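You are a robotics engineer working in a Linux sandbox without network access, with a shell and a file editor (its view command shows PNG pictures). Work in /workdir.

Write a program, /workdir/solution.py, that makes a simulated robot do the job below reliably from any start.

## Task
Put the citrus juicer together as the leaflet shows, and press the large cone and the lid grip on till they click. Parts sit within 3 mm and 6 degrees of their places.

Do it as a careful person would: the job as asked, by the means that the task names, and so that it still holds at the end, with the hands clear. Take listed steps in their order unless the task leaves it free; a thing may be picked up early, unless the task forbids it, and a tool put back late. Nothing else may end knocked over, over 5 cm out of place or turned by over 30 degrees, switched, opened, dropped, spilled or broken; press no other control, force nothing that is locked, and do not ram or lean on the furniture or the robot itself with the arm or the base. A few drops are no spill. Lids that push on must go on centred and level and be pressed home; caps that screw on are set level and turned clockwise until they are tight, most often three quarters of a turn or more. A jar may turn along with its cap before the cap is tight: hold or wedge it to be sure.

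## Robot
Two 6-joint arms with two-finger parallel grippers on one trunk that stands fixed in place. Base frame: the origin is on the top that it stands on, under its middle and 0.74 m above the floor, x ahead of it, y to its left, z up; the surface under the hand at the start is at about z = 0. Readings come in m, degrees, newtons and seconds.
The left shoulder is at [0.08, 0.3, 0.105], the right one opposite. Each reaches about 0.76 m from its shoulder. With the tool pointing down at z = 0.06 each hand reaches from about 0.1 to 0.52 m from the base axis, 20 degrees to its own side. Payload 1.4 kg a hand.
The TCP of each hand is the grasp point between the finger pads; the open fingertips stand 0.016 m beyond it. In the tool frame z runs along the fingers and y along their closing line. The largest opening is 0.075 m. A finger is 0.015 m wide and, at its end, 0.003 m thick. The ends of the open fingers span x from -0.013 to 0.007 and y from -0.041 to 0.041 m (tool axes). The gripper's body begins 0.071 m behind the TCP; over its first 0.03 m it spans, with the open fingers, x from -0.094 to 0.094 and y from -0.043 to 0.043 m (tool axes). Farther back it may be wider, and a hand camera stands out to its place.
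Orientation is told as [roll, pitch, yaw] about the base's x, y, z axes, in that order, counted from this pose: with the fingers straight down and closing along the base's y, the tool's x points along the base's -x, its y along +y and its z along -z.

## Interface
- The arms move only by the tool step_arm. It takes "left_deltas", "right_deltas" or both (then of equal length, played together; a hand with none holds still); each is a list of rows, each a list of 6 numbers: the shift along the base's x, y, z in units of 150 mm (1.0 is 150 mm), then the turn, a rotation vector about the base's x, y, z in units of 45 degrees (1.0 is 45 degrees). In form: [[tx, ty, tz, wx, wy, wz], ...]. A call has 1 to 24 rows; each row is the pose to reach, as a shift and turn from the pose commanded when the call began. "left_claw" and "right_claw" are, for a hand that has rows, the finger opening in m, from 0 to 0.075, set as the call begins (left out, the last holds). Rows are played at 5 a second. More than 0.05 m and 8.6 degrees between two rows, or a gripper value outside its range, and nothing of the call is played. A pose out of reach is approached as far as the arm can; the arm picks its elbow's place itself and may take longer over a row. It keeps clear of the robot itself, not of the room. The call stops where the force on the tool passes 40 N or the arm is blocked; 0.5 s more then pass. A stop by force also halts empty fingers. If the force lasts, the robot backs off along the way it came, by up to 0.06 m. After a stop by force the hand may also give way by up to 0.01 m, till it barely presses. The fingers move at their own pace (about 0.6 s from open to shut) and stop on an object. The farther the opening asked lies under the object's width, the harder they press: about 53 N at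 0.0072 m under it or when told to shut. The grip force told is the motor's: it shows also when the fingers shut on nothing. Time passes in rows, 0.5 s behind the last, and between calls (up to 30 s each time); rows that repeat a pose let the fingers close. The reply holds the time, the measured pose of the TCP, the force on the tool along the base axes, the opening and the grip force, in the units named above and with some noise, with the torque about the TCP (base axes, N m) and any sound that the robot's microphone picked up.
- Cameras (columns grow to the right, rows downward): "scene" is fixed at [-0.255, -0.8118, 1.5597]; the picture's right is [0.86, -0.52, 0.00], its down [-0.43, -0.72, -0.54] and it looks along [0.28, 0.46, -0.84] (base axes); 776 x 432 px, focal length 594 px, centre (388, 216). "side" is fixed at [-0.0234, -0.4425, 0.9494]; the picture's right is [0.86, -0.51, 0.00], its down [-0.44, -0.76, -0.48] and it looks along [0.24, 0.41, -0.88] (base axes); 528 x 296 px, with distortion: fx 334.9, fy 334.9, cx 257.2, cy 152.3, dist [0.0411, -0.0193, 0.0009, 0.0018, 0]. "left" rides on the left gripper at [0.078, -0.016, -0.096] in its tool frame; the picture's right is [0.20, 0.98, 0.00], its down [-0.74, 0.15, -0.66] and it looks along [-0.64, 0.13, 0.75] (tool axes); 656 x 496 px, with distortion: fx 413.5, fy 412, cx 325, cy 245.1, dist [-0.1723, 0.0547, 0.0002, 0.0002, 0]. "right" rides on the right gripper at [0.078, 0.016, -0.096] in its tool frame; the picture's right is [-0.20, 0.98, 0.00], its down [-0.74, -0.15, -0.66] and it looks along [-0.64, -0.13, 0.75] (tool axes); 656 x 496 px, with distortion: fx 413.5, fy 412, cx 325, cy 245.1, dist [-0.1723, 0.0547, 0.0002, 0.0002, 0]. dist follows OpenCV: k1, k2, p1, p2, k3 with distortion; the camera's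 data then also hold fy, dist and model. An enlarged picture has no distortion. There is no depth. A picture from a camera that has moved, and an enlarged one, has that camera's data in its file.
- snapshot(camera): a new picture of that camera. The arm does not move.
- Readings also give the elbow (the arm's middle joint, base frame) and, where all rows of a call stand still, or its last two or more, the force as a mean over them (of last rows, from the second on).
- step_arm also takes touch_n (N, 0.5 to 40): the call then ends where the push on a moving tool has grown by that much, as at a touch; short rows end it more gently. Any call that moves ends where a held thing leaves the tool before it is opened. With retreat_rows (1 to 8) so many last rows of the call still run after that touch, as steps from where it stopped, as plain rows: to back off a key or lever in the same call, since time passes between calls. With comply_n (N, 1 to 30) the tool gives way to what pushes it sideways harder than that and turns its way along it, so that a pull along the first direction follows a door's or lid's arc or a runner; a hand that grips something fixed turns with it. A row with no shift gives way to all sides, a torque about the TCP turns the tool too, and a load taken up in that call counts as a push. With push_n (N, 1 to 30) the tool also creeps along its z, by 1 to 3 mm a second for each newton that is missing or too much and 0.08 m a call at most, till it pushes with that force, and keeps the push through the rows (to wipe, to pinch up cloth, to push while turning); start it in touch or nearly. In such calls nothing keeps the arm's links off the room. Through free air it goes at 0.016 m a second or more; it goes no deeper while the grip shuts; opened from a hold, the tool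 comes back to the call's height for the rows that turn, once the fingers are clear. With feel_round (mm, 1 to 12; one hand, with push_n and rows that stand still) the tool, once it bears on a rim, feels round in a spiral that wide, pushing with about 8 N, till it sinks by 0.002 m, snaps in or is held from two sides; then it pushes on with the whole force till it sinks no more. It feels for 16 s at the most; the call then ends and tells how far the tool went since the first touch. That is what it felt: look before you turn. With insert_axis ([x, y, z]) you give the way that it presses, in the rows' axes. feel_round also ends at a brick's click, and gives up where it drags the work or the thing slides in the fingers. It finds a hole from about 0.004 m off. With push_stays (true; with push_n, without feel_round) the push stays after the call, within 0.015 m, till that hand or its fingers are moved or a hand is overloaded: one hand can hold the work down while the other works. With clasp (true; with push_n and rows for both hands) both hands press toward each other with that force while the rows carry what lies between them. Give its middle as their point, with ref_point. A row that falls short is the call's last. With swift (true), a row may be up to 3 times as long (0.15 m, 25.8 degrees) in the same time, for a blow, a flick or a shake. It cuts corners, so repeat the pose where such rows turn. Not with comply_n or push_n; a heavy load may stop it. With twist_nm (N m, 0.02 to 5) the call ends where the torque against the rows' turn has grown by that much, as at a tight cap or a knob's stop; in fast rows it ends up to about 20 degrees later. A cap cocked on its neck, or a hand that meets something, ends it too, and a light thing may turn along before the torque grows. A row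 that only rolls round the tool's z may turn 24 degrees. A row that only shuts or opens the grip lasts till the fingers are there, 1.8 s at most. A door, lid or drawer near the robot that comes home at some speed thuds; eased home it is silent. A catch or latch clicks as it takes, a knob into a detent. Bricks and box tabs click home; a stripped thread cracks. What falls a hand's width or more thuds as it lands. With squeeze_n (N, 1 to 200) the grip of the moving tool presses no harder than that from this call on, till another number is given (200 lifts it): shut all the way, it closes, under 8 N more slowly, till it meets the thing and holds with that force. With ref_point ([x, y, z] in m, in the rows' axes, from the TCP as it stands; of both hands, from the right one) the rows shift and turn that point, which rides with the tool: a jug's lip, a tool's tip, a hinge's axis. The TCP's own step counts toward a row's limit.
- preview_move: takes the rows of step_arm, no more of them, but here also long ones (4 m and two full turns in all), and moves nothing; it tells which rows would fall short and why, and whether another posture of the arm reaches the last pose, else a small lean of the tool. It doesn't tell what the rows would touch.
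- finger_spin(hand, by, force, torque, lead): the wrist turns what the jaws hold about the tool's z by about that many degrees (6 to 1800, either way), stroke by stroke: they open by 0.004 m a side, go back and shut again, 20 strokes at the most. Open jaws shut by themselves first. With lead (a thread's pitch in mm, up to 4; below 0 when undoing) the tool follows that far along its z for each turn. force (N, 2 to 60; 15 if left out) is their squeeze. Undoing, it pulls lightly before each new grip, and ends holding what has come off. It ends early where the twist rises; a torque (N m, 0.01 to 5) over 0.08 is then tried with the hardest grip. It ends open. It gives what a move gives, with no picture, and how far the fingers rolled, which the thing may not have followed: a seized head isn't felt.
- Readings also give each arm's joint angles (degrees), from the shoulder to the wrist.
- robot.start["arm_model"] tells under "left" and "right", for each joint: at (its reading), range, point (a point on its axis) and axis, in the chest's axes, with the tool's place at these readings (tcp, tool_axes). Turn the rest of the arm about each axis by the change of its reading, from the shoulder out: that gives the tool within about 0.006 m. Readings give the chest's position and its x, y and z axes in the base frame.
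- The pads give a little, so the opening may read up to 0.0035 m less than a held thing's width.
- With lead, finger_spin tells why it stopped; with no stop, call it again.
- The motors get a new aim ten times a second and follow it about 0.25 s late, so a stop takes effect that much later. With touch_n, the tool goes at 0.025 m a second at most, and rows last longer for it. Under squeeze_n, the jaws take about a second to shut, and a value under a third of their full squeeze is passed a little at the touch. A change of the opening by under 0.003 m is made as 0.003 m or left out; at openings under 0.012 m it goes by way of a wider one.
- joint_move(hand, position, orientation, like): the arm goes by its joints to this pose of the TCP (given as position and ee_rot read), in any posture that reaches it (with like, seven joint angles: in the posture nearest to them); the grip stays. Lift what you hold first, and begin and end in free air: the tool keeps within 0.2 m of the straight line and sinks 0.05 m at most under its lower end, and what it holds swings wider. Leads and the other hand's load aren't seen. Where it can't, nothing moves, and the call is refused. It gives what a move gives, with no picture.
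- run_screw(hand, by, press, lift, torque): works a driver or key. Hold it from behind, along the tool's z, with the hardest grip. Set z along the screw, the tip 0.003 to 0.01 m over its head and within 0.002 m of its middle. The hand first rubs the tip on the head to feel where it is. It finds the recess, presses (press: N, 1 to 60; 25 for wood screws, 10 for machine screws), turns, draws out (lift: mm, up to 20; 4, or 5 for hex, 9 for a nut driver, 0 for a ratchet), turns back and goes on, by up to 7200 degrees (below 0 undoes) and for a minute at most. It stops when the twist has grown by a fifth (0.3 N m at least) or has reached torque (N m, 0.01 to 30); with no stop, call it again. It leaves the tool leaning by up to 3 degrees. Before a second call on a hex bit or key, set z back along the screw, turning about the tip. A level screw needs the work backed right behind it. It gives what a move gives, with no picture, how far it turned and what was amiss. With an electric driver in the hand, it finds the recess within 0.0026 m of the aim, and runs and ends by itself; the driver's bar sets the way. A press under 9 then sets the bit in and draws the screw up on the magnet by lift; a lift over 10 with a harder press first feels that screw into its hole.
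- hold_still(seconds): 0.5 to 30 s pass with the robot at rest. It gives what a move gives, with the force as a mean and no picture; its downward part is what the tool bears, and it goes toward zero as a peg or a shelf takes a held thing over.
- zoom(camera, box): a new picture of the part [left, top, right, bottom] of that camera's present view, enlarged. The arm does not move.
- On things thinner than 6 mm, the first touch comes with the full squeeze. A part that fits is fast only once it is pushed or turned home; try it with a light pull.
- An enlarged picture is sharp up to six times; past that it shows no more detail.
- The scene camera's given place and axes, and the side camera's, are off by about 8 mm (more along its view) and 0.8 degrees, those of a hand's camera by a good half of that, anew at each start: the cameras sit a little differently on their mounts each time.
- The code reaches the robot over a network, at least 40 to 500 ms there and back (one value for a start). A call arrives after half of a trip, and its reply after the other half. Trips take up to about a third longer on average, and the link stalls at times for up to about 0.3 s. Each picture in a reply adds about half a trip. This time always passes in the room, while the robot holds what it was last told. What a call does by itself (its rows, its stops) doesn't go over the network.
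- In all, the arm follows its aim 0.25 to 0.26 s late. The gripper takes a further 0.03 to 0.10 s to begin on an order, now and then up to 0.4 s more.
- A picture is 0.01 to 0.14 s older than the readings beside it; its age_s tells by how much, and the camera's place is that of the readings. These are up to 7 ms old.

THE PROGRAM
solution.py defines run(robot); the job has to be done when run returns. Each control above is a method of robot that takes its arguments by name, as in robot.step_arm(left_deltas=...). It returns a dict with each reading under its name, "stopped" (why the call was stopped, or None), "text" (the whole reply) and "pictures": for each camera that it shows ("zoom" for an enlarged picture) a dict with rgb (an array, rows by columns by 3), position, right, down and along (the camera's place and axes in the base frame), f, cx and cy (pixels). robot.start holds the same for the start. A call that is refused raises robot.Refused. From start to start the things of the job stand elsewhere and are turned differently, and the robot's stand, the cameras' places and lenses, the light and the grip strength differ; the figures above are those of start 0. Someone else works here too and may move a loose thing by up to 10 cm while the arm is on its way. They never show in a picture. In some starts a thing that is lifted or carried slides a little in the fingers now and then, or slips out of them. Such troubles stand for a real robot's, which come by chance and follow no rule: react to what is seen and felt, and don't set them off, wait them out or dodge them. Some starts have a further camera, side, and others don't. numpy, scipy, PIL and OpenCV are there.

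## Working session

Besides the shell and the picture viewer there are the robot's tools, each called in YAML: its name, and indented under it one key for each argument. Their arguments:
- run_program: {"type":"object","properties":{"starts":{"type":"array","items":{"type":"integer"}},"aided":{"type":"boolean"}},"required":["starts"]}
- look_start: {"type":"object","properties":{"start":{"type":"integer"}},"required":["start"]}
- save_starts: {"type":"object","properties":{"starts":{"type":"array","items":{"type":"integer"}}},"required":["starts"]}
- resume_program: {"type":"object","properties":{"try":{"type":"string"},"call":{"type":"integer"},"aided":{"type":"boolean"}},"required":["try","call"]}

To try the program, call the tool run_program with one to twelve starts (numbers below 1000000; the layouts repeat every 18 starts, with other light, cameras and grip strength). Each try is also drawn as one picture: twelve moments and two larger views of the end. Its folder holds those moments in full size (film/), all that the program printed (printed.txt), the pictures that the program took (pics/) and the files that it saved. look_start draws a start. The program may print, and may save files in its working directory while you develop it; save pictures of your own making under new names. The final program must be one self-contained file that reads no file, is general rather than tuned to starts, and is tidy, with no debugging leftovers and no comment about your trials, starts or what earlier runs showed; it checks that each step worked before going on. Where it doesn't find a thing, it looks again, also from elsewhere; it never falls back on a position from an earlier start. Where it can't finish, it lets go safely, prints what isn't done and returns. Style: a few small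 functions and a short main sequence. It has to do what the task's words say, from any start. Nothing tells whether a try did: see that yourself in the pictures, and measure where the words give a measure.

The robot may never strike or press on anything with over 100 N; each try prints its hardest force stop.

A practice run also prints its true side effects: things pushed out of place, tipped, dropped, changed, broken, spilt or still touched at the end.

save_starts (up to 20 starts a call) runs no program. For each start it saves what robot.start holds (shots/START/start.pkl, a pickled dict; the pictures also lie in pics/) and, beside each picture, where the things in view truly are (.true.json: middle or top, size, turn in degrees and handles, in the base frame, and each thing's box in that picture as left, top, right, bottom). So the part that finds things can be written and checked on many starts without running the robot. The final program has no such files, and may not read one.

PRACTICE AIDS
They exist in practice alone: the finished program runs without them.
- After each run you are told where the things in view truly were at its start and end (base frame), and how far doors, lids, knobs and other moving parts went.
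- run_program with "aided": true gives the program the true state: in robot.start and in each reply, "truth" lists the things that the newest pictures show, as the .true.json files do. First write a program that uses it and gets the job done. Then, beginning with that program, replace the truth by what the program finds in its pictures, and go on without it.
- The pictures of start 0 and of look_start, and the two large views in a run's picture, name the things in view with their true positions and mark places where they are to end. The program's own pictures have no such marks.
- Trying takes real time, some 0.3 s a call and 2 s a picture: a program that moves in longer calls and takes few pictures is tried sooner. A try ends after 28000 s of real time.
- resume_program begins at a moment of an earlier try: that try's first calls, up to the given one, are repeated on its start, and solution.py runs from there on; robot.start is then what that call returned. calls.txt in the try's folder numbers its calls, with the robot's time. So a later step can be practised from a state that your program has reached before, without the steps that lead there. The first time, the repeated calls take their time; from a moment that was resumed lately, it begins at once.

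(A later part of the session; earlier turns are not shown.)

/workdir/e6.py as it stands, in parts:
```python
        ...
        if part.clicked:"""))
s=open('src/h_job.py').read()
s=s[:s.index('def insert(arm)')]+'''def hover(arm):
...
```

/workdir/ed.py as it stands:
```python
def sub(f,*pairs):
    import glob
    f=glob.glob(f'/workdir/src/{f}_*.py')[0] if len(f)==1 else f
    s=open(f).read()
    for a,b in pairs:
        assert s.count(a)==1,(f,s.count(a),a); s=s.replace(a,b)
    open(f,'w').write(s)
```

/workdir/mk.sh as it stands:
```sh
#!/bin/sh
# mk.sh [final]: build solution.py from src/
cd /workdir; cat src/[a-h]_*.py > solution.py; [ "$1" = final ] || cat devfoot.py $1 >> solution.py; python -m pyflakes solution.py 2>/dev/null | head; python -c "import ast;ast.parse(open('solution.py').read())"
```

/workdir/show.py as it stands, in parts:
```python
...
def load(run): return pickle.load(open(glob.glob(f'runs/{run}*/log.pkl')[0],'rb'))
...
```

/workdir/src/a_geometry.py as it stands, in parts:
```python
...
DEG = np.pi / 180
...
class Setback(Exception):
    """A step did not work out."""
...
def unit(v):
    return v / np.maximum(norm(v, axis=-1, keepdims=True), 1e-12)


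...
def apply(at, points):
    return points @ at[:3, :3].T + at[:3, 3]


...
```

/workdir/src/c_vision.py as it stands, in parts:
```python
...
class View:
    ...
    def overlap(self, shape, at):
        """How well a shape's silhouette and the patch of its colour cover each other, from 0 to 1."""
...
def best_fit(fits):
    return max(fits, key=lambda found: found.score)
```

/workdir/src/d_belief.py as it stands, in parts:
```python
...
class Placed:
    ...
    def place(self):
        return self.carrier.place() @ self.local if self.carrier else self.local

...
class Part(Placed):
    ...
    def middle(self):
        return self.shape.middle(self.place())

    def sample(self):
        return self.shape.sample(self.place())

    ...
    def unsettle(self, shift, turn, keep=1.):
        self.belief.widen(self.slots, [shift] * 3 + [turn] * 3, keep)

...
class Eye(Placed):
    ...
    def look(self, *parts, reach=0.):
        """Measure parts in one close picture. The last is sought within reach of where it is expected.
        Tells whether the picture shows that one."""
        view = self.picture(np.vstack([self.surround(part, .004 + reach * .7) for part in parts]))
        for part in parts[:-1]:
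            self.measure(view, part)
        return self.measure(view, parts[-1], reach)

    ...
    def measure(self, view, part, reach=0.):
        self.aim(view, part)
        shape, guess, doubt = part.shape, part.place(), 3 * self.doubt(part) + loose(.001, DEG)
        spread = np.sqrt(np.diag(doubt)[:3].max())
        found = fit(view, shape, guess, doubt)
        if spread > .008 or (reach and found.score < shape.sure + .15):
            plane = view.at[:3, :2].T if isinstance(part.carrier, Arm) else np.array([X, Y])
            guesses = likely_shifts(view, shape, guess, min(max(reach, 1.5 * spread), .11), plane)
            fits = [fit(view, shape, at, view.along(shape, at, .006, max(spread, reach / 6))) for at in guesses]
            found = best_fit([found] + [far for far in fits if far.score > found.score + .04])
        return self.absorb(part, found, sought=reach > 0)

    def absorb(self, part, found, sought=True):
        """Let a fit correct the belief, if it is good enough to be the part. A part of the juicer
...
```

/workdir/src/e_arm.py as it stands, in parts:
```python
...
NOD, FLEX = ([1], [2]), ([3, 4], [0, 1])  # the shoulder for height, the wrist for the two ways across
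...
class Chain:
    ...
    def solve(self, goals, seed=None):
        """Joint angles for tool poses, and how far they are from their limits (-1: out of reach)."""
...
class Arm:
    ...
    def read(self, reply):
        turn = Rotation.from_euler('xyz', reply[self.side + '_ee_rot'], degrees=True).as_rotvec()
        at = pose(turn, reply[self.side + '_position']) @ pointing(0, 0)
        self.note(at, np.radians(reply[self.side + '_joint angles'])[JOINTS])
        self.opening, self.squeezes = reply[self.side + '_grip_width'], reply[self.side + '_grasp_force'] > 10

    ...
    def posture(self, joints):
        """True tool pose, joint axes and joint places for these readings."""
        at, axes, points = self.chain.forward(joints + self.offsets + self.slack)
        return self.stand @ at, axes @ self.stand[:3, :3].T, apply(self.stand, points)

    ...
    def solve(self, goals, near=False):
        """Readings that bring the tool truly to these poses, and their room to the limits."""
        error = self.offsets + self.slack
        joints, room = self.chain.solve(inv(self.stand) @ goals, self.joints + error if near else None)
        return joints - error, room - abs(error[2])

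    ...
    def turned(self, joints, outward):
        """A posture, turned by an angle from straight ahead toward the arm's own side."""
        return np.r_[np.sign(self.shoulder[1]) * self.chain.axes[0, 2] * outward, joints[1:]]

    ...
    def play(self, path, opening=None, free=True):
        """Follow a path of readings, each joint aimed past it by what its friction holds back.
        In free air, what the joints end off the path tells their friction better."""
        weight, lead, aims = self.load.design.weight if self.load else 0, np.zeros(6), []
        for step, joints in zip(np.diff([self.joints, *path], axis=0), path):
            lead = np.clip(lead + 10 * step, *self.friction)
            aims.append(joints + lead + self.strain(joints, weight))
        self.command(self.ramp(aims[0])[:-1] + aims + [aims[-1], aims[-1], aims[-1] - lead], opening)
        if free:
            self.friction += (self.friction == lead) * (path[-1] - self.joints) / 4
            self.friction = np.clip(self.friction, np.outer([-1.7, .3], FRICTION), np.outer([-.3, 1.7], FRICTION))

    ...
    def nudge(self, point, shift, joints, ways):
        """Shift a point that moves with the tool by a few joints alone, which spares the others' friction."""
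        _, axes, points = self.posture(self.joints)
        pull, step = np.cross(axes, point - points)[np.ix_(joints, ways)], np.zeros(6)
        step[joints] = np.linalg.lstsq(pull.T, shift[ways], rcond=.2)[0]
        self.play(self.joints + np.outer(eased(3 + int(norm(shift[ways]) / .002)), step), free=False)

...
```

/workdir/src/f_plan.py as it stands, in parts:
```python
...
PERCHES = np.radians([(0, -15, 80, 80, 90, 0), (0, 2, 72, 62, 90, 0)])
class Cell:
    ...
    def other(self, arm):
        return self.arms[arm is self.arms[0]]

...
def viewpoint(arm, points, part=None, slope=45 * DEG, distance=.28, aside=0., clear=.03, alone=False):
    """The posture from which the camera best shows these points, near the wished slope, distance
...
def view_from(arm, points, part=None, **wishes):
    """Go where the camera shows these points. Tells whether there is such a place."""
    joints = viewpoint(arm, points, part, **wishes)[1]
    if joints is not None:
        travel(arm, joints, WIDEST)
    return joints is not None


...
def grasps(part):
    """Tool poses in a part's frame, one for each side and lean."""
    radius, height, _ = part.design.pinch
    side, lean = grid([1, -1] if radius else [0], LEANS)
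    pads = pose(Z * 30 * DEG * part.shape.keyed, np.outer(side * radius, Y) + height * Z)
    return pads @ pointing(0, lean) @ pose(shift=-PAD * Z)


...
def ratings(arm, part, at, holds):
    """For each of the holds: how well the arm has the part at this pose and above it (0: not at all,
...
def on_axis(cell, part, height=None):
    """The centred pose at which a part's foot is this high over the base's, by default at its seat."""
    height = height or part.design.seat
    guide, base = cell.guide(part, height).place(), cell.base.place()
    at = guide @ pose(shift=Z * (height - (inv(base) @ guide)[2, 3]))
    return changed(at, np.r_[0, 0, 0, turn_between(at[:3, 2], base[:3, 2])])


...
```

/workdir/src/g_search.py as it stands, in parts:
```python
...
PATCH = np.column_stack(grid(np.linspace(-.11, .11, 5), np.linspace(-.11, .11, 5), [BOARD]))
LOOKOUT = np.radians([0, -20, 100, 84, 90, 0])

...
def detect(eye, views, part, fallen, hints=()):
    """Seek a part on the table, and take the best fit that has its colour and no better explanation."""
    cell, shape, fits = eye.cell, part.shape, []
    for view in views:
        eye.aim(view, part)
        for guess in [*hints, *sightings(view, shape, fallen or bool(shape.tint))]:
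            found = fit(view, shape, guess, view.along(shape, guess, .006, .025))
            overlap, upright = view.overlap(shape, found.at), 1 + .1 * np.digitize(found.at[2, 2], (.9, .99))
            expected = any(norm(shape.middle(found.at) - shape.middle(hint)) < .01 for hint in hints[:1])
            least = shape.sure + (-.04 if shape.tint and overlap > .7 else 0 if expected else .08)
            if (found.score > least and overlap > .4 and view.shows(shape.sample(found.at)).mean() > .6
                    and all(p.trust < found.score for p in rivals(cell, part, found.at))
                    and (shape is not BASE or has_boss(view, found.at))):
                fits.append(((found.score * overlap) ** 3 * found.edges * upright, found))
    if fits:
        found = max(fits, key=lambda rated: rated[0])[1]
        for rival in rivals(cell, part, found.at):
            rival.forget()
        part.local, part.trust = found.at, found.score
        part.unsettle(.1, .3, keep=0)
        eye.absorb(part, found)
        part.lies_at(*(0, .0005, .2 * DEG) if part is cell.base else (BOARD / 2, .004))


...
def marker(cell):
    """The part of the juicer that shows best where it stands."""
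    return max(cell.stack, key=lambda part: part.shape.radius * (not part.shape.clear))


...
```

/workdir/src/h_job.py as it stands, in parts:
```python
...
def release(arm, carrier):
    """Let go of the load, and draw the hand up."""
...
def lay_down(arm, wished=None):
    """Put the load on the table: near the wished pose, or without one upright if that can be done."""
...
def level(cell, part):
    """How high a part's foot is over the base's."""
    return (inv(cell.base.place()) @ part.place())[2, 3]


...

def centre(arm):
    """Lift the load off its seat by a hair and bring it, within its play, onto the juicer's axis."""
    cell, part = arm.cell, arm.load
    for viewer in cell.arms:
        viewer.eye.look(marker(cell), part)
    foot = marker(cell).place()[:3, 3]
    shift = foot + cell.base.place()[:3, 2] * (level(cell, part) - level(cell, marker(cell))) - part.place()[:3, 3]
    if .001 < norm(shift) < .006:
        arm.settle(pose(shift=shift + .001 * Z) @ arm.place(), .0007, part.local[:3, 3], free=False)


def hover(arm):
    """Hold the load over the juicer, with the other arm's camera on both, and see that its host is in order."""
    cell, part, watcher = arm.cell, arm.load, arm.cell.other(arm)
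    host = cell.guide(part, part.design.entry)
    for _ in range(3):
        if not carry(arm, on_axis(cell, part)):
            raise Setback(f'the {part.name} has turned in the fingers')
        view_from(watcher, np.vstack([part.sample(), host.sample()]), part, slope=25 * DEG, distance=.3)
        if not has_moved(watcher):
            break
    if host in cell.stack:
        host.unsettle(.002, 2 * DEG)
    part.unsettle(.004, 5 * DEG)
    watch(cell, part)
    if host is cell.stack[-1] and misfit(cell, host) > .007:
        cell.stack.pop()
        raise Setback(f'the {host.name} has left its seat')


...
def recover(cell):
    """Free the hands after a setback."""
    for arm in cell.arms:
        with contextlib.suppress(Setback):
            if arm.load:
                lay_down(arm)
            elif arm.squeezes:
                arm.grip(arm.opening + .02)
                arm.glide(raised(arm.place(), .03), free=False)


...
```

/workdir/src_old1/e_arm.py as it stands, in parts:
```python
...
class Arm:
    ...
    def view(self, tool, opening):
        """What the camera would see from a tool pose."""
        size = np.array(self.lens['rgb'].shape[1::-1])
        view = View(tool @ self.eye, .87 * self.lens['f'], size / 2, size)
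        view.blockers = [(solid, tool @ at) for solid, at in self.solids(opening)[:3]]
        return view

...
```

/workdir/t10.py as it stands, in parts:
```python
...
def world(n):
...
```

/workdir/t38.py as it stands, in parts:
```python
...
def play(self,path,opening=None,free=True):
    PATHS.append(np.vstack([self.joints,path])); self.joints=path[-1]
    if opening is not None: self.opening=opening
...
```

```bash
cd /workdir && cp -r src src_old7 && python - <<'E'
from ed import sub
s=open('src/h_job.py').read()
old=s[s.index('def centre(arm):'):s.index('def hover(arm):')]
new='''def centre(arm):
    """Bring the load, within its play, onto the base's axis. Pressing may have dragged the whole
    stack, so after a click the base is first looked at from two sides."""
    cell, part, watcher = arm.cell, arm.load, arm.cell.other(arm)
    marks = list(dict.fromkeys([marker(cell), part]))
    if part.clicked:
        marks[0].unsettle(.002, .3 * DEG)
        for aside in (35 * DEG, -35 * DEG):
            view_from(watcher, np.vstack([cell.base.sample(), part.sample()]), cell.base,
                      slope=25 * DEG, distance=.35, aside=aside)
            watcher.eye.look(cell.base, *marks)
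    for gain in (1, 1.5, 2, 2):
        arm.eye.look(*marks)
        watcher.eye.look(*[cell.base] * part.clicked, *marks)
        foot = part.place()[:3, 3]
        shift = apply(cell.base.place(), Z * level(cell, part)) - foot
        if not .0008 < norm(shift) < .006:
            break
        arm.nudge(foot, unit(shift) * min(gain * norm(shift), .004), *FLEX)
        part.unsettle(.0005, .3 * DEG)
        if part.clicked:
            marks[0].unsettle(.0005, .1 * DEG)


'''
open('src/h_job.py','w').write(s.replace(old,new))
sub('h',("""            if arm.load:
                lay_down(arm)
""","""            if arm.load and arm.load.clicked:
                release(arm, cell.base)
            elif arm.load:
                lay_down(arm)
"""))
sub('e',("""        In free air, what the joints end off the path tells their friction better.\"\"\"""",
"""        In free air, what the joints end off the path tells their friction better; if that is much,
        something is in the way, and the arm goes back.\"\"\""""),
("""        if free:
            self.friction +=""","""        if free and norm((self.posture(path[-1])[0] - self.place())[:3, 3]) > .025:
            self.play(path[norm(path - self.joints, axis=1).argmin()::-1], free=False)
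            raise Setback('something is in the way')
        if free:
            self.friction +="""))
sub('d',("""            found = best_fit([found] + [far for far in fits if far.score > found.score + .04])
        return self.absorb(part, found, sought=reach > 0)
""","""            found = best_fit([found] + [far for far in fits if far.score > found.score + .04])
        coloured = part.carrier is not None or not found.score or view.overlap(shape, found.at) > .3
        return coloured and self.absorb(part, found, sought=reach > 0)
"""))
sub('g',("""LOOKOUT = np""","""FAR = .6  # the leaflet's drawings look like parts that lie farther ahead than this
LOOKOUT = np"""),
("""                    and all(p.trust""","""                    and (fallen or expected or shape.middle(found.at)[0] < FAR)
                    and all(p.trust"""))
E
cat > t43.py <<'E'
from t10 import *
for n in map(int,sys.argv[1:]):
    cell=world(n); out=[]
    for a in cell.arms: a.joints=a.turned(PERCHES[0],20*DEG)
    for part in cell.steps:
        part.local=on_axis(cell,part)
        if part.design.click:
          for arm in cell.arms:
            r,tools=ratings(arm,part,part.place(),grasps(part))
            if r.max()<.3: continue
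            arm.joints=arm.solve(tools[r.argmax()])[0]; arm.opening=part.design.pinch[2]; w=cell.other(arm); o=f'{part.name[-4:]} {arm.side[0]}:'
            for aside in (35,-35):
                c,q=viewpoint(w,np.vstack([cell.base.sample(),part.sample()]),cell.base,slope=25*DEG,distance=.35,aside=aside*DEG)
                cam=(w.posture(q)[0]@w.eye.local)[:3,3]; d=cell.base.middle()+.06*Z-cam
                o+=f' {np.degrees(np.arctan2(d[1],d[0])):.0f}/{np.degrees(np.arcsin(-d[2]/norm(d))):.0f}/{norm(d)*100:.0f}'
            out.append(o); arm.joints=arm.turned(PERCHES[0],20*DEG)
        cell.stack.append(part)
    print(n,' | '.join(out))
E
./mk.sh; timeout 500 python t43.py 0 3 8 10 14 6
```

```text
0 cone l: 66/27/35 21/27/35 | cone r: -22/27/35 -67/27/35 | grip l: 66/30/36 21/30/36 | grip r: -7/30/36 -67/30/36
3 cone l: 54/27/35 24/27/35 | cone r: -31/27/35 -76/27/35 | grip l: 54/30/36 24/30/36 | grip r: -31/30/36 -76/30/36
8 cone l: 44/27/35 14/27/35 | cone r: -33/27/35 -78/27/35 | grip l: 44/30/36 14/30/36 | grip r: -33/30/36 -78/30/36
10 cone l: 62/27/35 2/17/35 | cone r: -32/27/35 -62/27/35 | grip l: 62/30/36 17/30/36 | grip r: -2/20/35 -62/30/36Traceback (most recent call last):
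  File "/workdir/t43.py", line 14, in <module>
    cam=(w.posture(q)[0]@w.eye.local)[:3,3]; d=cell.base.middle()+.06*Z-cam
         ~~~~~~~~~^^^
  File "<string>", line 767, in posture
TypeError: unsupported operand type(s) for +: 'NoneType' and 'float'
```

```bash
cd /workdir && sed -i 's/for aside in (35,-35):/for aside in (60,-60):/; s/^                cam=/                if q is None: o+=" none"; continue\n                cam=/' t43.py && timeout 550 python t43.py 0 3 8 10 14 6
```

```text
0 cone l: 66/27/35 21/27/35 | cone r: -22/27/35 -67/27/35 | grip l: 66/30/36 21/30/36 | grip r: -7/30/36 -67/30/36
3 cone l: 54/27/35 24/27/35 | cone r: -31/27/35 -76/27/35 | grip l: 54/30/36 24/30/36 | grip r: -31/30/36 -76/30/36
8 cone l: 44/27/35 14/27/35 | cone r: -33/27/35 -93/17/35 | grip l: 44/30/36 14/30/36 | grip r: -33/30/36 -78/30/36
10 cone l: 77/17/35 2/17/35 | cone r: -32/27/35 -62/27/35 | grip l: 62/30/36 17/30/36 | grip r: -2/20/35 -62/30/36
14 cone l: 88/27/35 43/27/35 | cone r: none none | grip l: 88/30/36 43/30/36
6 cone l: 77/27/35 17/17/35 | cone r: -4/17/35 -49/17/35 | grip l: 77/30/36 17/20/36
```

```bash
cd /workdir && sed -i 's/for aside in (35 \* DEG, -35 \* DEG):/for aside in (60 * DEG, -60 * DEG):/' src/h_job.py && ./mk.sh && grep -n "for aside" solution.py
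```

```text
1360:        for aside in (-30 * DEG, 30 * DEG):
1542:        for aside in (60 * DEG, -60 * DEG):
```

run_program:
  starts: [142,126,144,147,148,149,150,152,154,155,158,161]
  aided: true

```text
start 142: the program ran to its end; ended at 1058 s after 455 calls; force stops 0; side effects: cj big cone is still touched; picture: runs/028_start142/film.png
truly, at the start (base frame, m): juicer motor base middle [0.385, 0.097, 0.038], turned -1.0 degrees; drive shaft middle [0.257, 0.276, 0.062], turned -89.0 degrees; juice jug middle [0.21, 0.475, 0.051], turned -51.0 degrees; green collar middle [0.324, 0.284, 0.015], turned -167.0 degrees; white strainer middle [0.263, -0.27, 0.028], turned 180.0 degrees; pulp disc middle [0.444, 0.313, 0.017], turned -136.0 degrees; small cone middle [0.232, -0.07, 0.031], turned 46.0 degrees; juicer lid middle [0.445, -0.11, 0.045], turned -90.0 degrees; large cone middle [0.527, 0.48, 0.037], turned -119.0 degrees; lid grip middle [0.494, -0.304, 0.019], turned 116.0 degrees; blue drying board middle [0.375, 0.398, 0.017], turned -89.0 degrees; blue drying board middle [0.375, -0.18, 0.004], turned -90.0 degrees; red napkin middle [0.308, -0.472, 0.021], its own corners [[0.313, -0.452, 0.001], [0.404, -0.496, 0.002], [0.371, -0.39, 0.001], [0.207, -0.434, 0.001]], 33% lying open; juicer leaflet middle [0.665, 0.123, 0.133], turned -93.0 degrees
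truly, at the end (base frame, m): juicer motor base middle [0.385, 0.097, 0.038], turned -1.0 degrees; drive shaft middle [0.385, 0.098, 0.109], turned -118.0 degrees; juice jug middle [0.371, 0.085, 0.098], turned -141.0 degrees; green collar middle [0.385, 0.097, 0.109], turned 164.0 degrees; white strainer middle [0.385, 0.097, 0.14], turned -163.0 degrees; pulp disc middle [0.385, 0.098, 0.132], turned -172.0 degrees; small cone middle [0.385, 0.098, 0.163], turned 62.0 degrees; juicer lid middle [0.445, -0.11, 0.045], turned -90.0 degrees; large cone middle [0.385, 0.098, 0.172], turned -162.0 degrees; lid grip middle [0.494, -0.304, 0.019], turned 116.0 degrees; juicer leaflet middle [0.665, 0.123, 0.133], turned -93.0 degrees; blue drying board middle [0.375, -0.18, 0.004], turned -90.0 degrees; blue drying board middle [0.375, 0.398, 0.017], turned -89.0 degrees
calls 455 t 1056.3 cpu 202

start 126: the program ran to its end; ended at 984 s after 427 calls; force stops 0; side effects: cj big cone is still touched; picture: runs/028_start126/film.png
truly, at the start (base frame, m): juicer motor base middle [0.399, -0.002, 0.038], turned -80.0 degrees; drive shaft middle [0.255, 0.159, 0.062], turned -85.0 degrees; juice jug middle [0.249, 0.348, 0.051], turned -111.0 degrees; green collar middle [0.325, 0.186, 0.015], turned 65.0 degrees; white strainer middle [0.297, -0.355, 0.028], turned -90.0 degrees; pulp disc middle [0.468, 0.221, 0.017], turned 10.0 degrees; small cone middle [0.202, -0.181, 0.03], turned 148.0 degrees; juicer lid middle [0.445, -0.21, 0.045], turned -90.0 degrees; large cone middle [0.418, 0.401, 0.037], turned -66.0 degrees; lid grip middle [0.445, -0.342, 0.019], turned -15.0 degrees; blue drying board middle [0.365, 0.288, 0.017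], turned -85.0 degrees; blue drying board middle [0.375, -0.28, 0.004], turned -90.0 degrees; red napkin middle [0.308, -0.572, 0.021], its own corners [[0.313, -0.552, 0.001], [0.404, -0.596, 0.002], [0.371, -0.49, 0.001], [0.207, -0.534, 0.001]], 33% lying open; juicer leaflet middle [0.669, -0.011, 0.133], turned -90.0 degrees
truly, at the end (base frame, m): juicer motor base middle [0.399, -0.002, 0.038], turned -80.0 degrees; drive shaft middle [0.397, -0.002, 0.109], turned -78.0 degrees; juice jug middle [0.38, 0.005, 0.098], turned 158.0 degrees; green collar middle [0.398, -0.002, 0.109], turned 42.0 degrees; white strainer middle [0.397, -0.002, 0.14], turned -16.0 degrees; pulp disc middle [0.396, -0.002, 0.132], turned -20.0 degrees; small cone middle [0.396, -0.002, 0.163], turned -138.0 degrees; juicer lid middle [0.445, -0.21, 0.045], turned -90.0 degrees; large cone middle [0.396, -0.002, 0.172], turned -121.0 degrees; lid grip middle [0.445, -0.342, 0.019], turned -15.0 degrees; juicer leaflet middle [0.669, -0.011, 0.133], turned -90.0 degrees; blue drying board middle [0.375, -0.28, 0.004], turned -90.0 degrees; blue drying board middle [0.365, 0.288, 0.017], turned -85.0 degrees
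calls 427 t 982.1 cpu 156

start 144: the program ran to its end; ended at 925 s after 449 calls; force stops 0; side effects: cj big cone is still touched; picture: runs/028_start144/film.png
truly, at the start (base frame, m): juicer motor base middle [0.399, -0.002, 0.038], turned -80.0 degrees; drive shaft middle [0.255, 0.159, 0.062], turned -85.0 degrees; juice jug middle [0.249, 0.348, 0.051], turned -111.0 degrees; green collar middle [0.325, 0.186, 0.015], turned 65.0 degrees; white strainer middle [0.297, -0.355, 0.028], turned -90.0 degrees; pulp disc middle [0.468, 0.221, 0.017], turned 10.0 degrees; small cone middle [0.202, -0.181, 0.03], turned 148.0 degrees; juicer lid middle [0.445, -0.21, 0.045], turned -90.0 degrees; large cone middle [0.418, 0.401, 0.037], turned -66.0 degrees; lid grip middle [0.445, -0.342, 0.019], turned -15.0 degrees; blue drying board middle [0.365, 0.288, 0.017], turned -85.0 degrees; blue drying board middle [0.375, -0.28, 0.004], turned -90.0 degrees; red napkin middle [0.308, -0.572, 0.021], its own corners [[0.313, -0.552, 0.001], [0.404, -0.596, 0.002], [0.371, -0.49, 0.001], [0.207, -0.534, 0.001]], 33% lying open; juicer leaflet middle [0.669, -0.011, 0.133], turned -90.0 degrees
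truly, at the end (base frame, m): juicer motor base middle [0.399, -0.002, 0.038], turned -80.0 degrees; drive shaft middle [0.399, -0.001, 0.109], turned -82.0 degrees; juice jug middle [0.381, 0.001, 0.098], turned 170.0 degrees; green collar middle [0.399, -0.002, 0.109], turned 48.0 degrees; white strainer middle [0.399, -0.002, 0.14], turned -34.0 degrees; pulp disc middle [0.398, -0.001, 0.132], turned -23.0 degrees; small cone middle [0.398, 0.0, 0.163], turned -142.0 degrees; juicer lid middle [0.445, -0.21, 0.045], turned -90.0 degrees; large cone middle [0.398, 0.0, 0.172], turned -125.0 degrees; lid grip middle [0.445, -0.342, 0.019], turned -15.0 degrees; juicer leaflet middle [0.669, -0.011, 0.133], turned -90.0 degrees; blue drying board middle [0.375, -0.28, 0.004], turned -90.0 degrees; blue drying board middle [0.365, 0.288, 0.017], turned -85.0 degrees
calls 449 t 924.0 cpu 155

start 147: the program ran to its end; ended at 848 s after 411 calls; force stops 0; side effects: cj big cone is still touched; picture: runs/028_start147/film.png
truly, at the start (base frame, m): juicer motor base middle [0.332, -0.038, 0.038], turned -100.0 degrees; drive shaft middle [0.18, 0.141, 0.062], turned -94.0 degrees; juice jug middle [0.24, 0.361, 0.051], turned -16.0 degrees; green collar middle [0.275, 0.19, 0.015], turned -138.0 degrees; white strainer middle [0.228, -0.41, 0.028], turned -91.0 degrees; pulp disc middle [0.384, 0.167, 0.017], turned 83.0 degrees; small cone middle [0.15, -0.197, 0.031], turned -19.0 degrees; juicer lid middle [0.379, -0.268, 0.045], turned -91.0 degrees; large cone middle [0.495, 0.325, 0.034], turned 78.0 degrees; lid grip middle [0.437, -0.414, 0.019], turned 98.0 degrees; blue drying board middle [0.308, 0.252, 0.017],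 turned -94.0 degrees; blue drying board middle [0.307, -0.336, 0.004], turned -91.0 degrees; juicer leaflet middle [0.612, -0.014, 0.133], turned -89.0 degrees; red napkin middle [0.258, -0.622, 0.021], its own corners [[0.263, -0.602, 0.001], [0.354, -0.646, 0.002], [0.321, -0.54, 0.001], [0.157, -0.584, 0.001]], 33% lying open
truly, at the end (base frame, m): juicer motor base middle [0.332, -0.038, 0.038], turned -100.0 degrees; drive shaft middle [0.331, -0.038, 0.109], turned -98.0 degrees; juice jug middle [0.322, -0.055, 0.098], turned -118.0 degrees; green collar middle [0.331, -0.038, 0.109], turned -163.0 degrees; white strainer middle [0.331, -0.037, 0.14], turned -28.0 degrees; pulp disc middle [0.33, -0.037, 0.132], turned 56.0 degrees; small cone middle [0.33, -0.037, 0.163], turned 23.0 degrees; juicer lid middle [0.379, -0.268, 0.045], turned -91.0 degrees; large cone middle [0.33, -0.037, 0.172], turned 28.0 degrees; lid grip middle [0.437, -0.414, 0.019], turned 98.0 degrees; juicer leaflet middle [0.612, -0.014, 0.133], turned -89.0 degrees; blue drying board middle [0.308, 0.252, 0.017], turned -94.0 degrees; blue drying board middle [0.307, -0.336, 0.004], turned -91.0 degrees
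calls 411 t 847.2 cpu 174

start 148: the program ran to its end; ended at 995 s after 407 calls; force stops 0; side effects: cj big cone is still touched; picture: runs/028_start148/film.png
truly, at the start (base frame, m): juicer motor base middle [0.364, -0.011, 0.038], turned -85.0 degrees; drive shaft middle [0.233, 0.163, 0.062], turned -93.0 degrees; juice jug middle [0.269, 0.397, 0.051], turned -24.0 degrees; green collar middle [0.316, 0.2, 0.015], turned 11.0 degrees; white strainer middle [0.297, -0.355, 0.028], turned -90.0 degrees; pulp disc middle [0.445, 0.182, 0.017], turned -93.0 degrees; small cone middle [0.192, -0.147, 0.028], turned -143.0 degrees; juicer lid middle [0.445, -0.21, 0.045], turned -90.0 degrees; large cone middle [0.504, 0.304, 0.037], turned 8.0 degrees; lid grip middle [0.554, -0.381, 0.015], turned 113.0 degrees; blue drying board middle [0.36, 0.277, 0.017], turned -93.0 degrees; blue drying board middle [0.375, -0.28, 0.004], turned -90.0 degrees; red napkin middle [0.308, -0.572, 0.021], its own corners [[0.313, -0.552, 0.001], [0.404, -0.596, 0.002], [0.371, -0.49, 0.001], [0.207, -0.534, 0.001]], 33% lying open; juicer leaflet middle [0.653, -0.013, 0.133], turned -90.0 degrees
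truly, at the end (base frame, m): juicer motor base middle [0.364, -0.011, 0.038], turned -85.0 degrees; drive shaft middle [0.364, -0.011, 0.109], turned -84.0 degrees; juice jug middle [0.357, -0.028, 0.098], turned -113.0 degrees; green collar middle [0.364, -0.01, 0.109], turned -7.0 degrees; white strainer middle [0.364, -0.01, 0.14], turned -28.0 degrees; pulp disc middle [0.363, -0.01, 0.132], turned -115.0 degrees; small cone middle [0.363, -0.011, 0.163], turned -143.0 degrees; juicer lid middle [0.445, -0.21, 0.045], turned -90.0 degrees; large cone middle [0.363, -0.01, 0.172], turned -34.0 degrees; lid grip middle [0.554, -0.381, 0.015], turned 113.0 degrees; juicer leaflet middle [0.653, -0.013, 0.133], turned -90.0 degrees; blue drying board middle [0.375, -0.28, 0.004], turned -90.0 degrees; blue drying board middle [0.36, 0.277, 0.017], turned -93.0 degrees
calls 407 t 993.2 cpu 148

start 149: the program ran to its end; ended at 998 s after 430 calls; force stops 0; side effects: cj big cone is still touched; picture: runs/028_start149/film.png
truly, at the start (base frame, m): juicer motor base middle [0.409, 0.009, 0.038], turned 179.0 degrees; drive shaft middle [0.255, 0.16, 0.062], turned -90.0 degrees; juice jug middle [0.249, 0.368, 0.051], turned 121.0 degrees; green collar middle [0.345, 0.137, 0.015], turned 111.0 degrees; white strainer middle [0.287, -0.338, 0.028], turned -89.0 degrees; pulp disc middle [0.465, 0.19, 0.017], turned -90.0 degrees; small cone middle [0.148, -0.134, 0.023], turned 88.0 degrees; juicer lid middle [0.432, -0.19, 0.045], turned -89.0 degrees; large cone middle [0.558, 0.294, 0.034], turned 105.0 degrees; lid grip middle [0.448, -0.466, 0.011], turned 165.0 degrees; blue drying board middle [0.375, 0.28, 0.017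], turned -90.0 degrees; blue drying board middle [0.364, -0.261, 0.004], turned -89.0 degrees; red napkin middle [0.308, -0.572, 0.021], its own corners [[0.313, -0.552, 0.001], [0.404, -0.596, 0.002], [0.371, -0.49, 0.001], [0.207, -0.534, 0.001]], 33% lying open; juicer leaflet middle [0.669, 0.004, 0.133], turned -88.0 degrees
truly, at the end (base frame, m): juicer motor base middle [0.409, 0.009, 0.038], turned 179.0 degrees; drive shaft middle [0.408, 0.009, 0.109], turned -61.0 degrees; juice jug middle [0.42, 0.024, 0.098], turned 52.0 degrees; green collar middle [0.408, 0.009, 0.109], turned 88.0 degrees; white strainer middle [0.408, 0.009, 0.14], turned -27.0 degrees; pulp disc middle [0.407, 0.01, 0.132], turned -109.0 degrees; small cone middle [0.408, 0.009, 0.163], turned 119.0 degrees; juicer lid middle [0.432, -0.19, 0.045], turned -89.0 degrees; large cone middle [0.408, 0.009, 0.172], turned 70.0 degrees; lid grip middle [0.448, -0.466, 0.011], turned 165.0 degrees; juicer leaflet middle [0.669, 0.004, 0.133], turned -88.0 degrees; blue drying board middle [0.375, 0.28, 0.017], turned -90.0 degrees; blue drying board middle [0.364, -0.261, 0.004], turned -89.0 degrees
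the collar is not where it was; trying again
calls 430 t 997.1 cpu 192

start 150: the program ran to its end; ended at 854 s after 410 calls; force stops 0; side effects: cj big cone is still touched; picture: runs/028_start150/film.png
truly, at the start (base frame, m): juicer motor base middle [0.411, 0.145, 0.038], turned -90.0 degrees; drive shaft middle [0.245, 0.286, 0.062], turned -91.0 degrees; juice jug middle [0.222, 0.498, 0.051], turned 36.0 degrees; green collar middle [0.315, 0.337, 0.015], turned -104.0 degrees; white strainer middle [0.282, -0.211, 0.028], turned -89.0 degrees; pulp disc middle [0.456, 0.313, 0.017], turned -91.0 degrees; small cone middle [0.209, -0.035, 0.031], turned -146.0 degrees; juicer lid middle [0.428, -0.064, 0.045], turned -89.0 degrees; large cone middle [0.507, 0.451, 0.037], turned 133.0 degrees; lid grip middle [0.412, -0.213, 0.019], turned 48.0 degrees; blue drying board middle [0.367, 0.404, 0.017], turned -91.0 degrees; blue drying board middle [0.359, -0.135, 0.004], turned -89.0 degrees; red napkin middle [0.308, -0.472, 0.021], its own corners [[0.313, -0.452, 0.001], [0.404, -0.496, 0.002], [0.371, -0.39, 0.001], [0.207, -0.434, 0.001]], 33% lying open; juicer leaflet middle [0.655, 0.132, 0.133], turned -92.0 degrees
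truly, at the end (base frame, m): juicer motor base middle [0.411, 0.145, 0.038], turned -90.0 degrees; drive shaft middle [0.411, 0.144, 0.109], turned -93.0 degrees; juice jug middle [0.424, 0.131, 0.098], turned -45.0 degrees; green collar middle [0.41, 0.145, 0.109], turned -135.0 degrees; white strainer middle [0.41, 0.144, 0.14], turned -50.0 degrees; pulp disc middle [0.41, 0.144, 0.132], turned -111.0 degrees; small cone middle [0.41, 0.144, 0.163], turned -92.0 degrees; juicer lid middle [0.428, -0.064, 0.045], turned -89.0 degrees; large cone middle [0.41, 0.144, 0.172], turned 84.0 degrees; lid grip middle [0.412, -0.213, 0.019], turned 48.0 degrees; juicer leaflet middle [0.655, 0.132, 0.133], turned -92.0 degrees; blue drying board middle [0.367, 0.404, 0.017], turned -91.0 degrees; blue drying board middle [0.359, -0.135, 0.004], turned -89.0 degrees
calls 410 t 852.9 cpu 156

start 152: the program ran to its end; ended at 778 s after 395 calls; force stops 0; side effects: cj big cone is still touched; picture: runs/028_start152/film.png
truly, at the start (base frame, m): juicer motor base middle [0.36, -0.098, 0.038], turned -89.0 degrees; drive shaft middle [0.255, 0.06, 0.062], turned -90.0 degrees; juice jug middle [0.245, 0.301, 0.051], turned 146.0 degrees; green collar middle [0.348, 0.135, 0.015], turned 131.0 degrees; white strainer middle [0.265, -0.452, 0.028], turned -95.0 degrees; pulp disc middle [0.465, 0.09, 0.017], turned -90.0 degrees; small cone middle [0.139, 0.02, 0.023], turned -163.0 degrees; juicer lid middle [0.425, -0.32, 0.045], turned -95.0 degrees; large cone middle [0.532, 0.273, 0.037], turned 41.0 degrees; lid grip middle [0.387, -0.508, 0.019], turned -62.0 degrees; blue drying board middle [0.375, 0.18, 0.017], turned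 -90.0 degrees; blue drying board middle [0.349, -0.384, 0.004], turned -95.0 degrees; juicer leaflet middle [0.663, -0.079, 0.133], turned -90.0 degrees; red napkin middle [0.308, -0.672, 0.021], its own corners [[0.313, -0.652, 0.001], [0.404, -0.696, 0.002], [0.371, -0.59, 0.001], [0.207, -0.634, 0.001]], 33% lying open
truly, at the end (base frame, m): juicer motor base middle [0.36, -0.098, 0.038], turned -89.0 degrees; drive shaft middle [0.36, -0.098, 0.109], turned -93.0 degrees; juice jug middle [0.367, -0.081, 0.098], turned 68.0 degrees; green collar middle [0.36, -0.098, 0.109], turned 98.0 degrees; white strainer middle [0.36, -0.098, 0.14], turned -41.0 degrees; pulp disc middle [0.36, -0.098, 0.132], turned -121.0 degrees; small cone middle [0.36, -0.098, 0.163], turned 145.0 degrees; juicer lid middle [0.425, -0.32, 0.045], turned -95.0 degrees; large cone middle [0.36, -0.098, 0.172], turned -21.0 degrees; lid grip middle [0.387, -0.508, 0.019], turned -62.0 degrees; juicer leaflet middle [0.663, -0.079, 0.133], turned -90.0 degrees; blue drying board middle [0.375, 0.18, 0.017], turned -90.0 degrees; blue drying board middle [0.349, -0.384, 0.004], turned -95.0 degrees
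calls 395 t 777.6 cpu 147

start 154: the program ran to its end; ended at 831 s after 431 calls; force stops 0; side effects: cj big cone is still touched; picture: runs/028_start154/film.png
truly, at the start (base frame, m): juicer motor base middle [0.459, 0.004, 0.038], turned 93.0 degrees; drive shaft middle [0.235, 0.182, 0.062], turned -92.0 degrees; juice jug middle [0.288, 0.339, 0.051], turned 88.0 degrees; green collar middle [0.336, 0.18, 0.015], turned -47.0 degrees; white strainer middle [0.297, -0.355, 0.028], turned -90.0 degrees; pulp disc middle [0.446, 0.205, 0.017], turned -92.0 degrees; small cone middle [0.141, -0.184, 0.023], turned 90.0 degrees; juicer lid middle [0.445, -0.21, 0.045], turned -90.0 degrees; large cone middle [0.473, 0.4, 0.037], turned 65.0 degrees; lid grip middle [0.49, -0.384, 0.019], turned -66.0 degrees; blue drying board middle [0.359, 0.298, 0.017], turned -92.0 degrees; blue drying board middle [0.375, -0.28, 0.004], turned -90.0 degrees; red napkin middle [0.308, -0.572, 0.021], its own corners [[0.313, -0.552, 0.001], [0.404, -0.596, 0.002], [0.371, -0.49, 0.001], [0.207, -0.534, 0.001]], 33% lying open; juicer leaflet middle [0.66, 0.022, 0.133], turned -92.0 degrees
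truly, at the end (base frame, m): juicer motor base middle [0.459, 0.004, 0.038], turned 93.0 degrees; drive shaft middle [0.458, 0.004, 0.109], turned -86.0 degrees; juice jug middle [0.47, 0.019, 0.098], turned 53.0 degrees; green collar middle [0.458, 0.004, 0.109], turned -69.0 degrees; white strainer middle [0.458, 0.004, 0.14], turned -49.0 degrees; pulp disc middle [0.457, 0.004, 0.132], turned -128.0 degrees; small cone middle [0.457, 0.004, 0.163], turned 154.0 degrees; juicer lid middle [0.445, -0.21, 0.045], turned -90.0 degrees; large cone middle [0.457, 0.004, 0.172], turned 9.0 degrees; lid grip middle [0.49, -0.384, 0.019], turned -66.0 degrees; juicer leaflet middle [0.66, 0.022, 0.133], turned -92.0 degrees; blue drying board middle [0.375, -0.28, 0.004], turned -90.0 degrees; blue drying board middle [0.359, 0.298, 0.017], turned -92.0 degrees
calls 431 t 830.8 cpu 145

start 155: the program ran to its end; ended at 841 s after 423 calls; force stops 0; side effects: cj big cone is still touched; picture: runs/028_start155/film.png
truly, at the start (base frame, m): juicer motor base middle [0.392, 0.1, 0.038], turned 179.0 degrees; drive shaft middle [0.223, 0.268, 0.062], turned -96.0 degrees; juice jug middle [0.232, 0.481, 0.051], turned 132.0 degrees; green collar middle [0.288, 0.272, 0.015], turned -17.0 degrees; white strainer middle [0.297, -0.255, 0.028], turned -90.0 degrees; pulp disc middle [0.386, 0.268, 0.017], turned 86.0 degrees; small cone middle [0.115, -0.04, 0.023], turned 86.0 degrees; juicer lid middle [0.445, -0.11, 0.045], turned -90.0 degrees; large cone middle [0.482, 0.432, 0.037], turned -56.0 degrees; lid grip middle [0.489, -0.304, 0.019], turned 89.0 degrees; blue drying board middle [0.355, 0.375, 0.017], turned -96.0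 degrees; blue drying board middle [0.375, -0.18, 0.004], turned -90.0 degrees; red napkin middle [0.308, -0.472, 0.021], its own corners [[0.313, -0.452, 0.001], [0.404, -0.496, 0.002], [0.371, -0.39, 0.001], [0.207, -0.434, 0.001]], 33% lying open; juicer leaflet middle [0.668, 0.095, 0.133], turned -88.0 degrees
truly, at the end (base frame, m): juicer motor base middle [0.392, 0.1, 0.038], turned 179.0 degrees; drive shaft middle [0.391, 0.101, 0.109], turned -116.0 degrees; juice jug middle [0.402, 0.115, 0.098], turned 54.0 degrees; green collar middle [0.391, 0.101, 0.109], turned -37.0 degrees; white strainer middle [0.391, 0.1, 0.14], turned -35.0 degrees; pulp disc middle [0.391, 0.101, 0.132], turned 54.0 degrees; small cone middle [0.391, 0.101, 0.163], turned 126.0 degrees; juicer lid middle [0.445, -0.11, 0.045], turned -90.0 degrees; large cone middle [0.391, 0.101, 0.172], turned -103.0 degrees; lid grip middle [0.489, -0.304, 0.019], turned 89.0 degrees; juicer leaflet middle [0.668, 0.095, 0.133], turned -88.0 degrees; blue drying board middle [0.355, 0.375, 0.017], turned -96.0 degrees; blue drying board middle [0.375, -0.18, 0.004], turned -90.0 degrees
calls 423 t 839.9 cpu 162

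start 158: the program ran to its end; ended at 818 s after 395 calls; force stops 0; side effects: cj big cone is still touched; picture: runs/028_start158/film.png
truly, at the start (base frame, m): juicer motor base middle [0.326, 0.215, 0.038], turned 4.0 degrees; drive shaft middle [0.244, 0.369, 0.062], turned -85.0 degrees; juice jug middle [0.228, 0.595, 0.051], turned 127.0 degrees; green collar middle [0.349, 0.356, 0.015], turned -132.0 degrees; white strainer middle [0.278, -0.158, 0.028], turned -90.0 degrees; pulp disc middle [0.451, 0.418, 0.017], turned -85.0 degrees; small cone middle [0.221, 0.076, 0.031], turned -116.0 degrees; juicer lid middle [0.425, -0.013, 0.045], turned -90.0 degrees; large cone middle [0.408, 0.629, 0.037], turned -73.0 degrees; lid grip middle [0.499, -0.174, 0.019], turned -96.0 degrees; red napkin middle [0.308, -0.372, 0.021], its own corners [[0.313, -0.352, 0.001], [0.404, -0.396, 0.002], [0.371, -0.29, 0.001], [0.207, -0.334, 0.001]], 33% lying open; blue drying board middle [0.353, 0.499, 0.017], turned -85.0 degrees; blue drying board middle [0.355, -0.083, 0.004], turned -90.0 degrees; juicer leaflet middle [0.654, 0.223, 0.133], turned -92.0 degrees
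truly, at the end (base frame, m): juicer motor base middle [0.326, 0.215, 0.038], turned 4.0 degrees; drive shaft middle [0.326, 0.215, 0.109], turned -120.0 degrees; juice jug middle [0.339, 0.229, 0.098], turned 50.0 degrees; green collar middle [0.326, 0.215, 0.109], turned -79.0 degrees; white strainer middle [0.326, 0.215, 0.14], turned -46.0 degrees; pulp disc middle [0.326, 0.215, 0.132], turned -119.0 degrees; small cone middle [0.326, 0.214, 0.163], turned -60.0 degrees; juicer lid middle [0.425, -0.013, 0.045], turned -90.0 degrees; large cone middle [0.326, 0.214, 0.172], turned -139.0 degrees; lid grip middle [0.499, -0.174, 0.019], turned -96.0 degrees; blue drying board middle [0.355, -0.083, 0.004], turned -90.0 degrees; blue drying board middle [0.353, 0.499, 0.017], turned -85.0 degrees; juicer leaflet middle [0.654, 0.223, 0.133], turned -92.0 degrees
calls 395 t 816.8 cpu 149

start 161: the program ran to its end; ended at 850 s after 396 calls; force stops 0; side effects: cj big cone is still touched; picture: runs/028_start161/film.png
truly, at the start (base frame, m): juicer motor base middle [0.404, 0.005, 0.038], turned -107.0 degrees; drive shaft middle [0.23, 0.185, 0.062], turned -95.0 degrees; juice jug middle [0.29, 0.37, 0.051], turned 85.0 degrees; green collar middle [0.308, 0.204, 0.015], turned 123.0 degrees; white strainer middle [0.253, -0.377, 0.028], turned -89.0 degrees; pulp disc middle [0.442, 0.198, 0.017], turned -95.0 degrees; small cone middle [0.14, -0.147, 0.023], turned -23.0 degrees; juicer lid middle [0.445, -0.21, 0.045], turned -90.0 degrees; large cone middle [0.422, 0.309, 0.037], turned -101.0 degrees; lid grip middle [0.499, -0.354, 0.019], turned 148.0 degrees; blue drying board middle [0.36, 0.295, 0.017], turned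 -95.0 degrees; blue drying board middle [0.375, -0.28, 0.004], turned -90.0 degrees; red napkin middle [0.308, -0.572, 0.021], its own corners [[0.313, -0.552, 0.001], [0.404, -0.596, 0.002], [0.371, -0.49, 0.001], [0.207, -0.534, 0.001]], 33% lying open; juicer leaflet middle [0.66, 0.03, 0.133], turned -91.0 degrees
truly, at the end (base frame, m): juicer motor base middle [0.404, 0.005, 0.038], turned -107.0 degrees; drive shaft middle [0.402, 0.005, 0.109], turned -105.0 degrees; juice jug middle [0.418, 0.016, 0.098], turned 36.0 degrees; green collar middle [0.402, 0.005, 0.109], turned 115.0 degrees; white strainer middle [0.402, 0.005, 0.14], turned -16.0 degrees; pulp disc middle [0.401, 0.006, 0.132], turned -120.0 degrees; small cone middle [0.4, 0.006, 0.163], turned 16.0 degrees; juicer lid middle [0.445, -0.21, 0.045], turned -90.0 degrees; large cone middle [0.4, 0.006, 0.172], turned -146.0 degrees; lid grip middle [0.499, -0.354, 0.019], turned 148.0 degrees; juicer leaflet middle [0.66, 0.03, 0.133], turned -91.0 degrees; blue drying board middle [0.36, 0.295, 0.017], turned -95.0 degrees; blue drying board middle [0.375, -0.28, 0.004], turned -90.0 degrees
calls 396 t 848.9 cpu 157
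```

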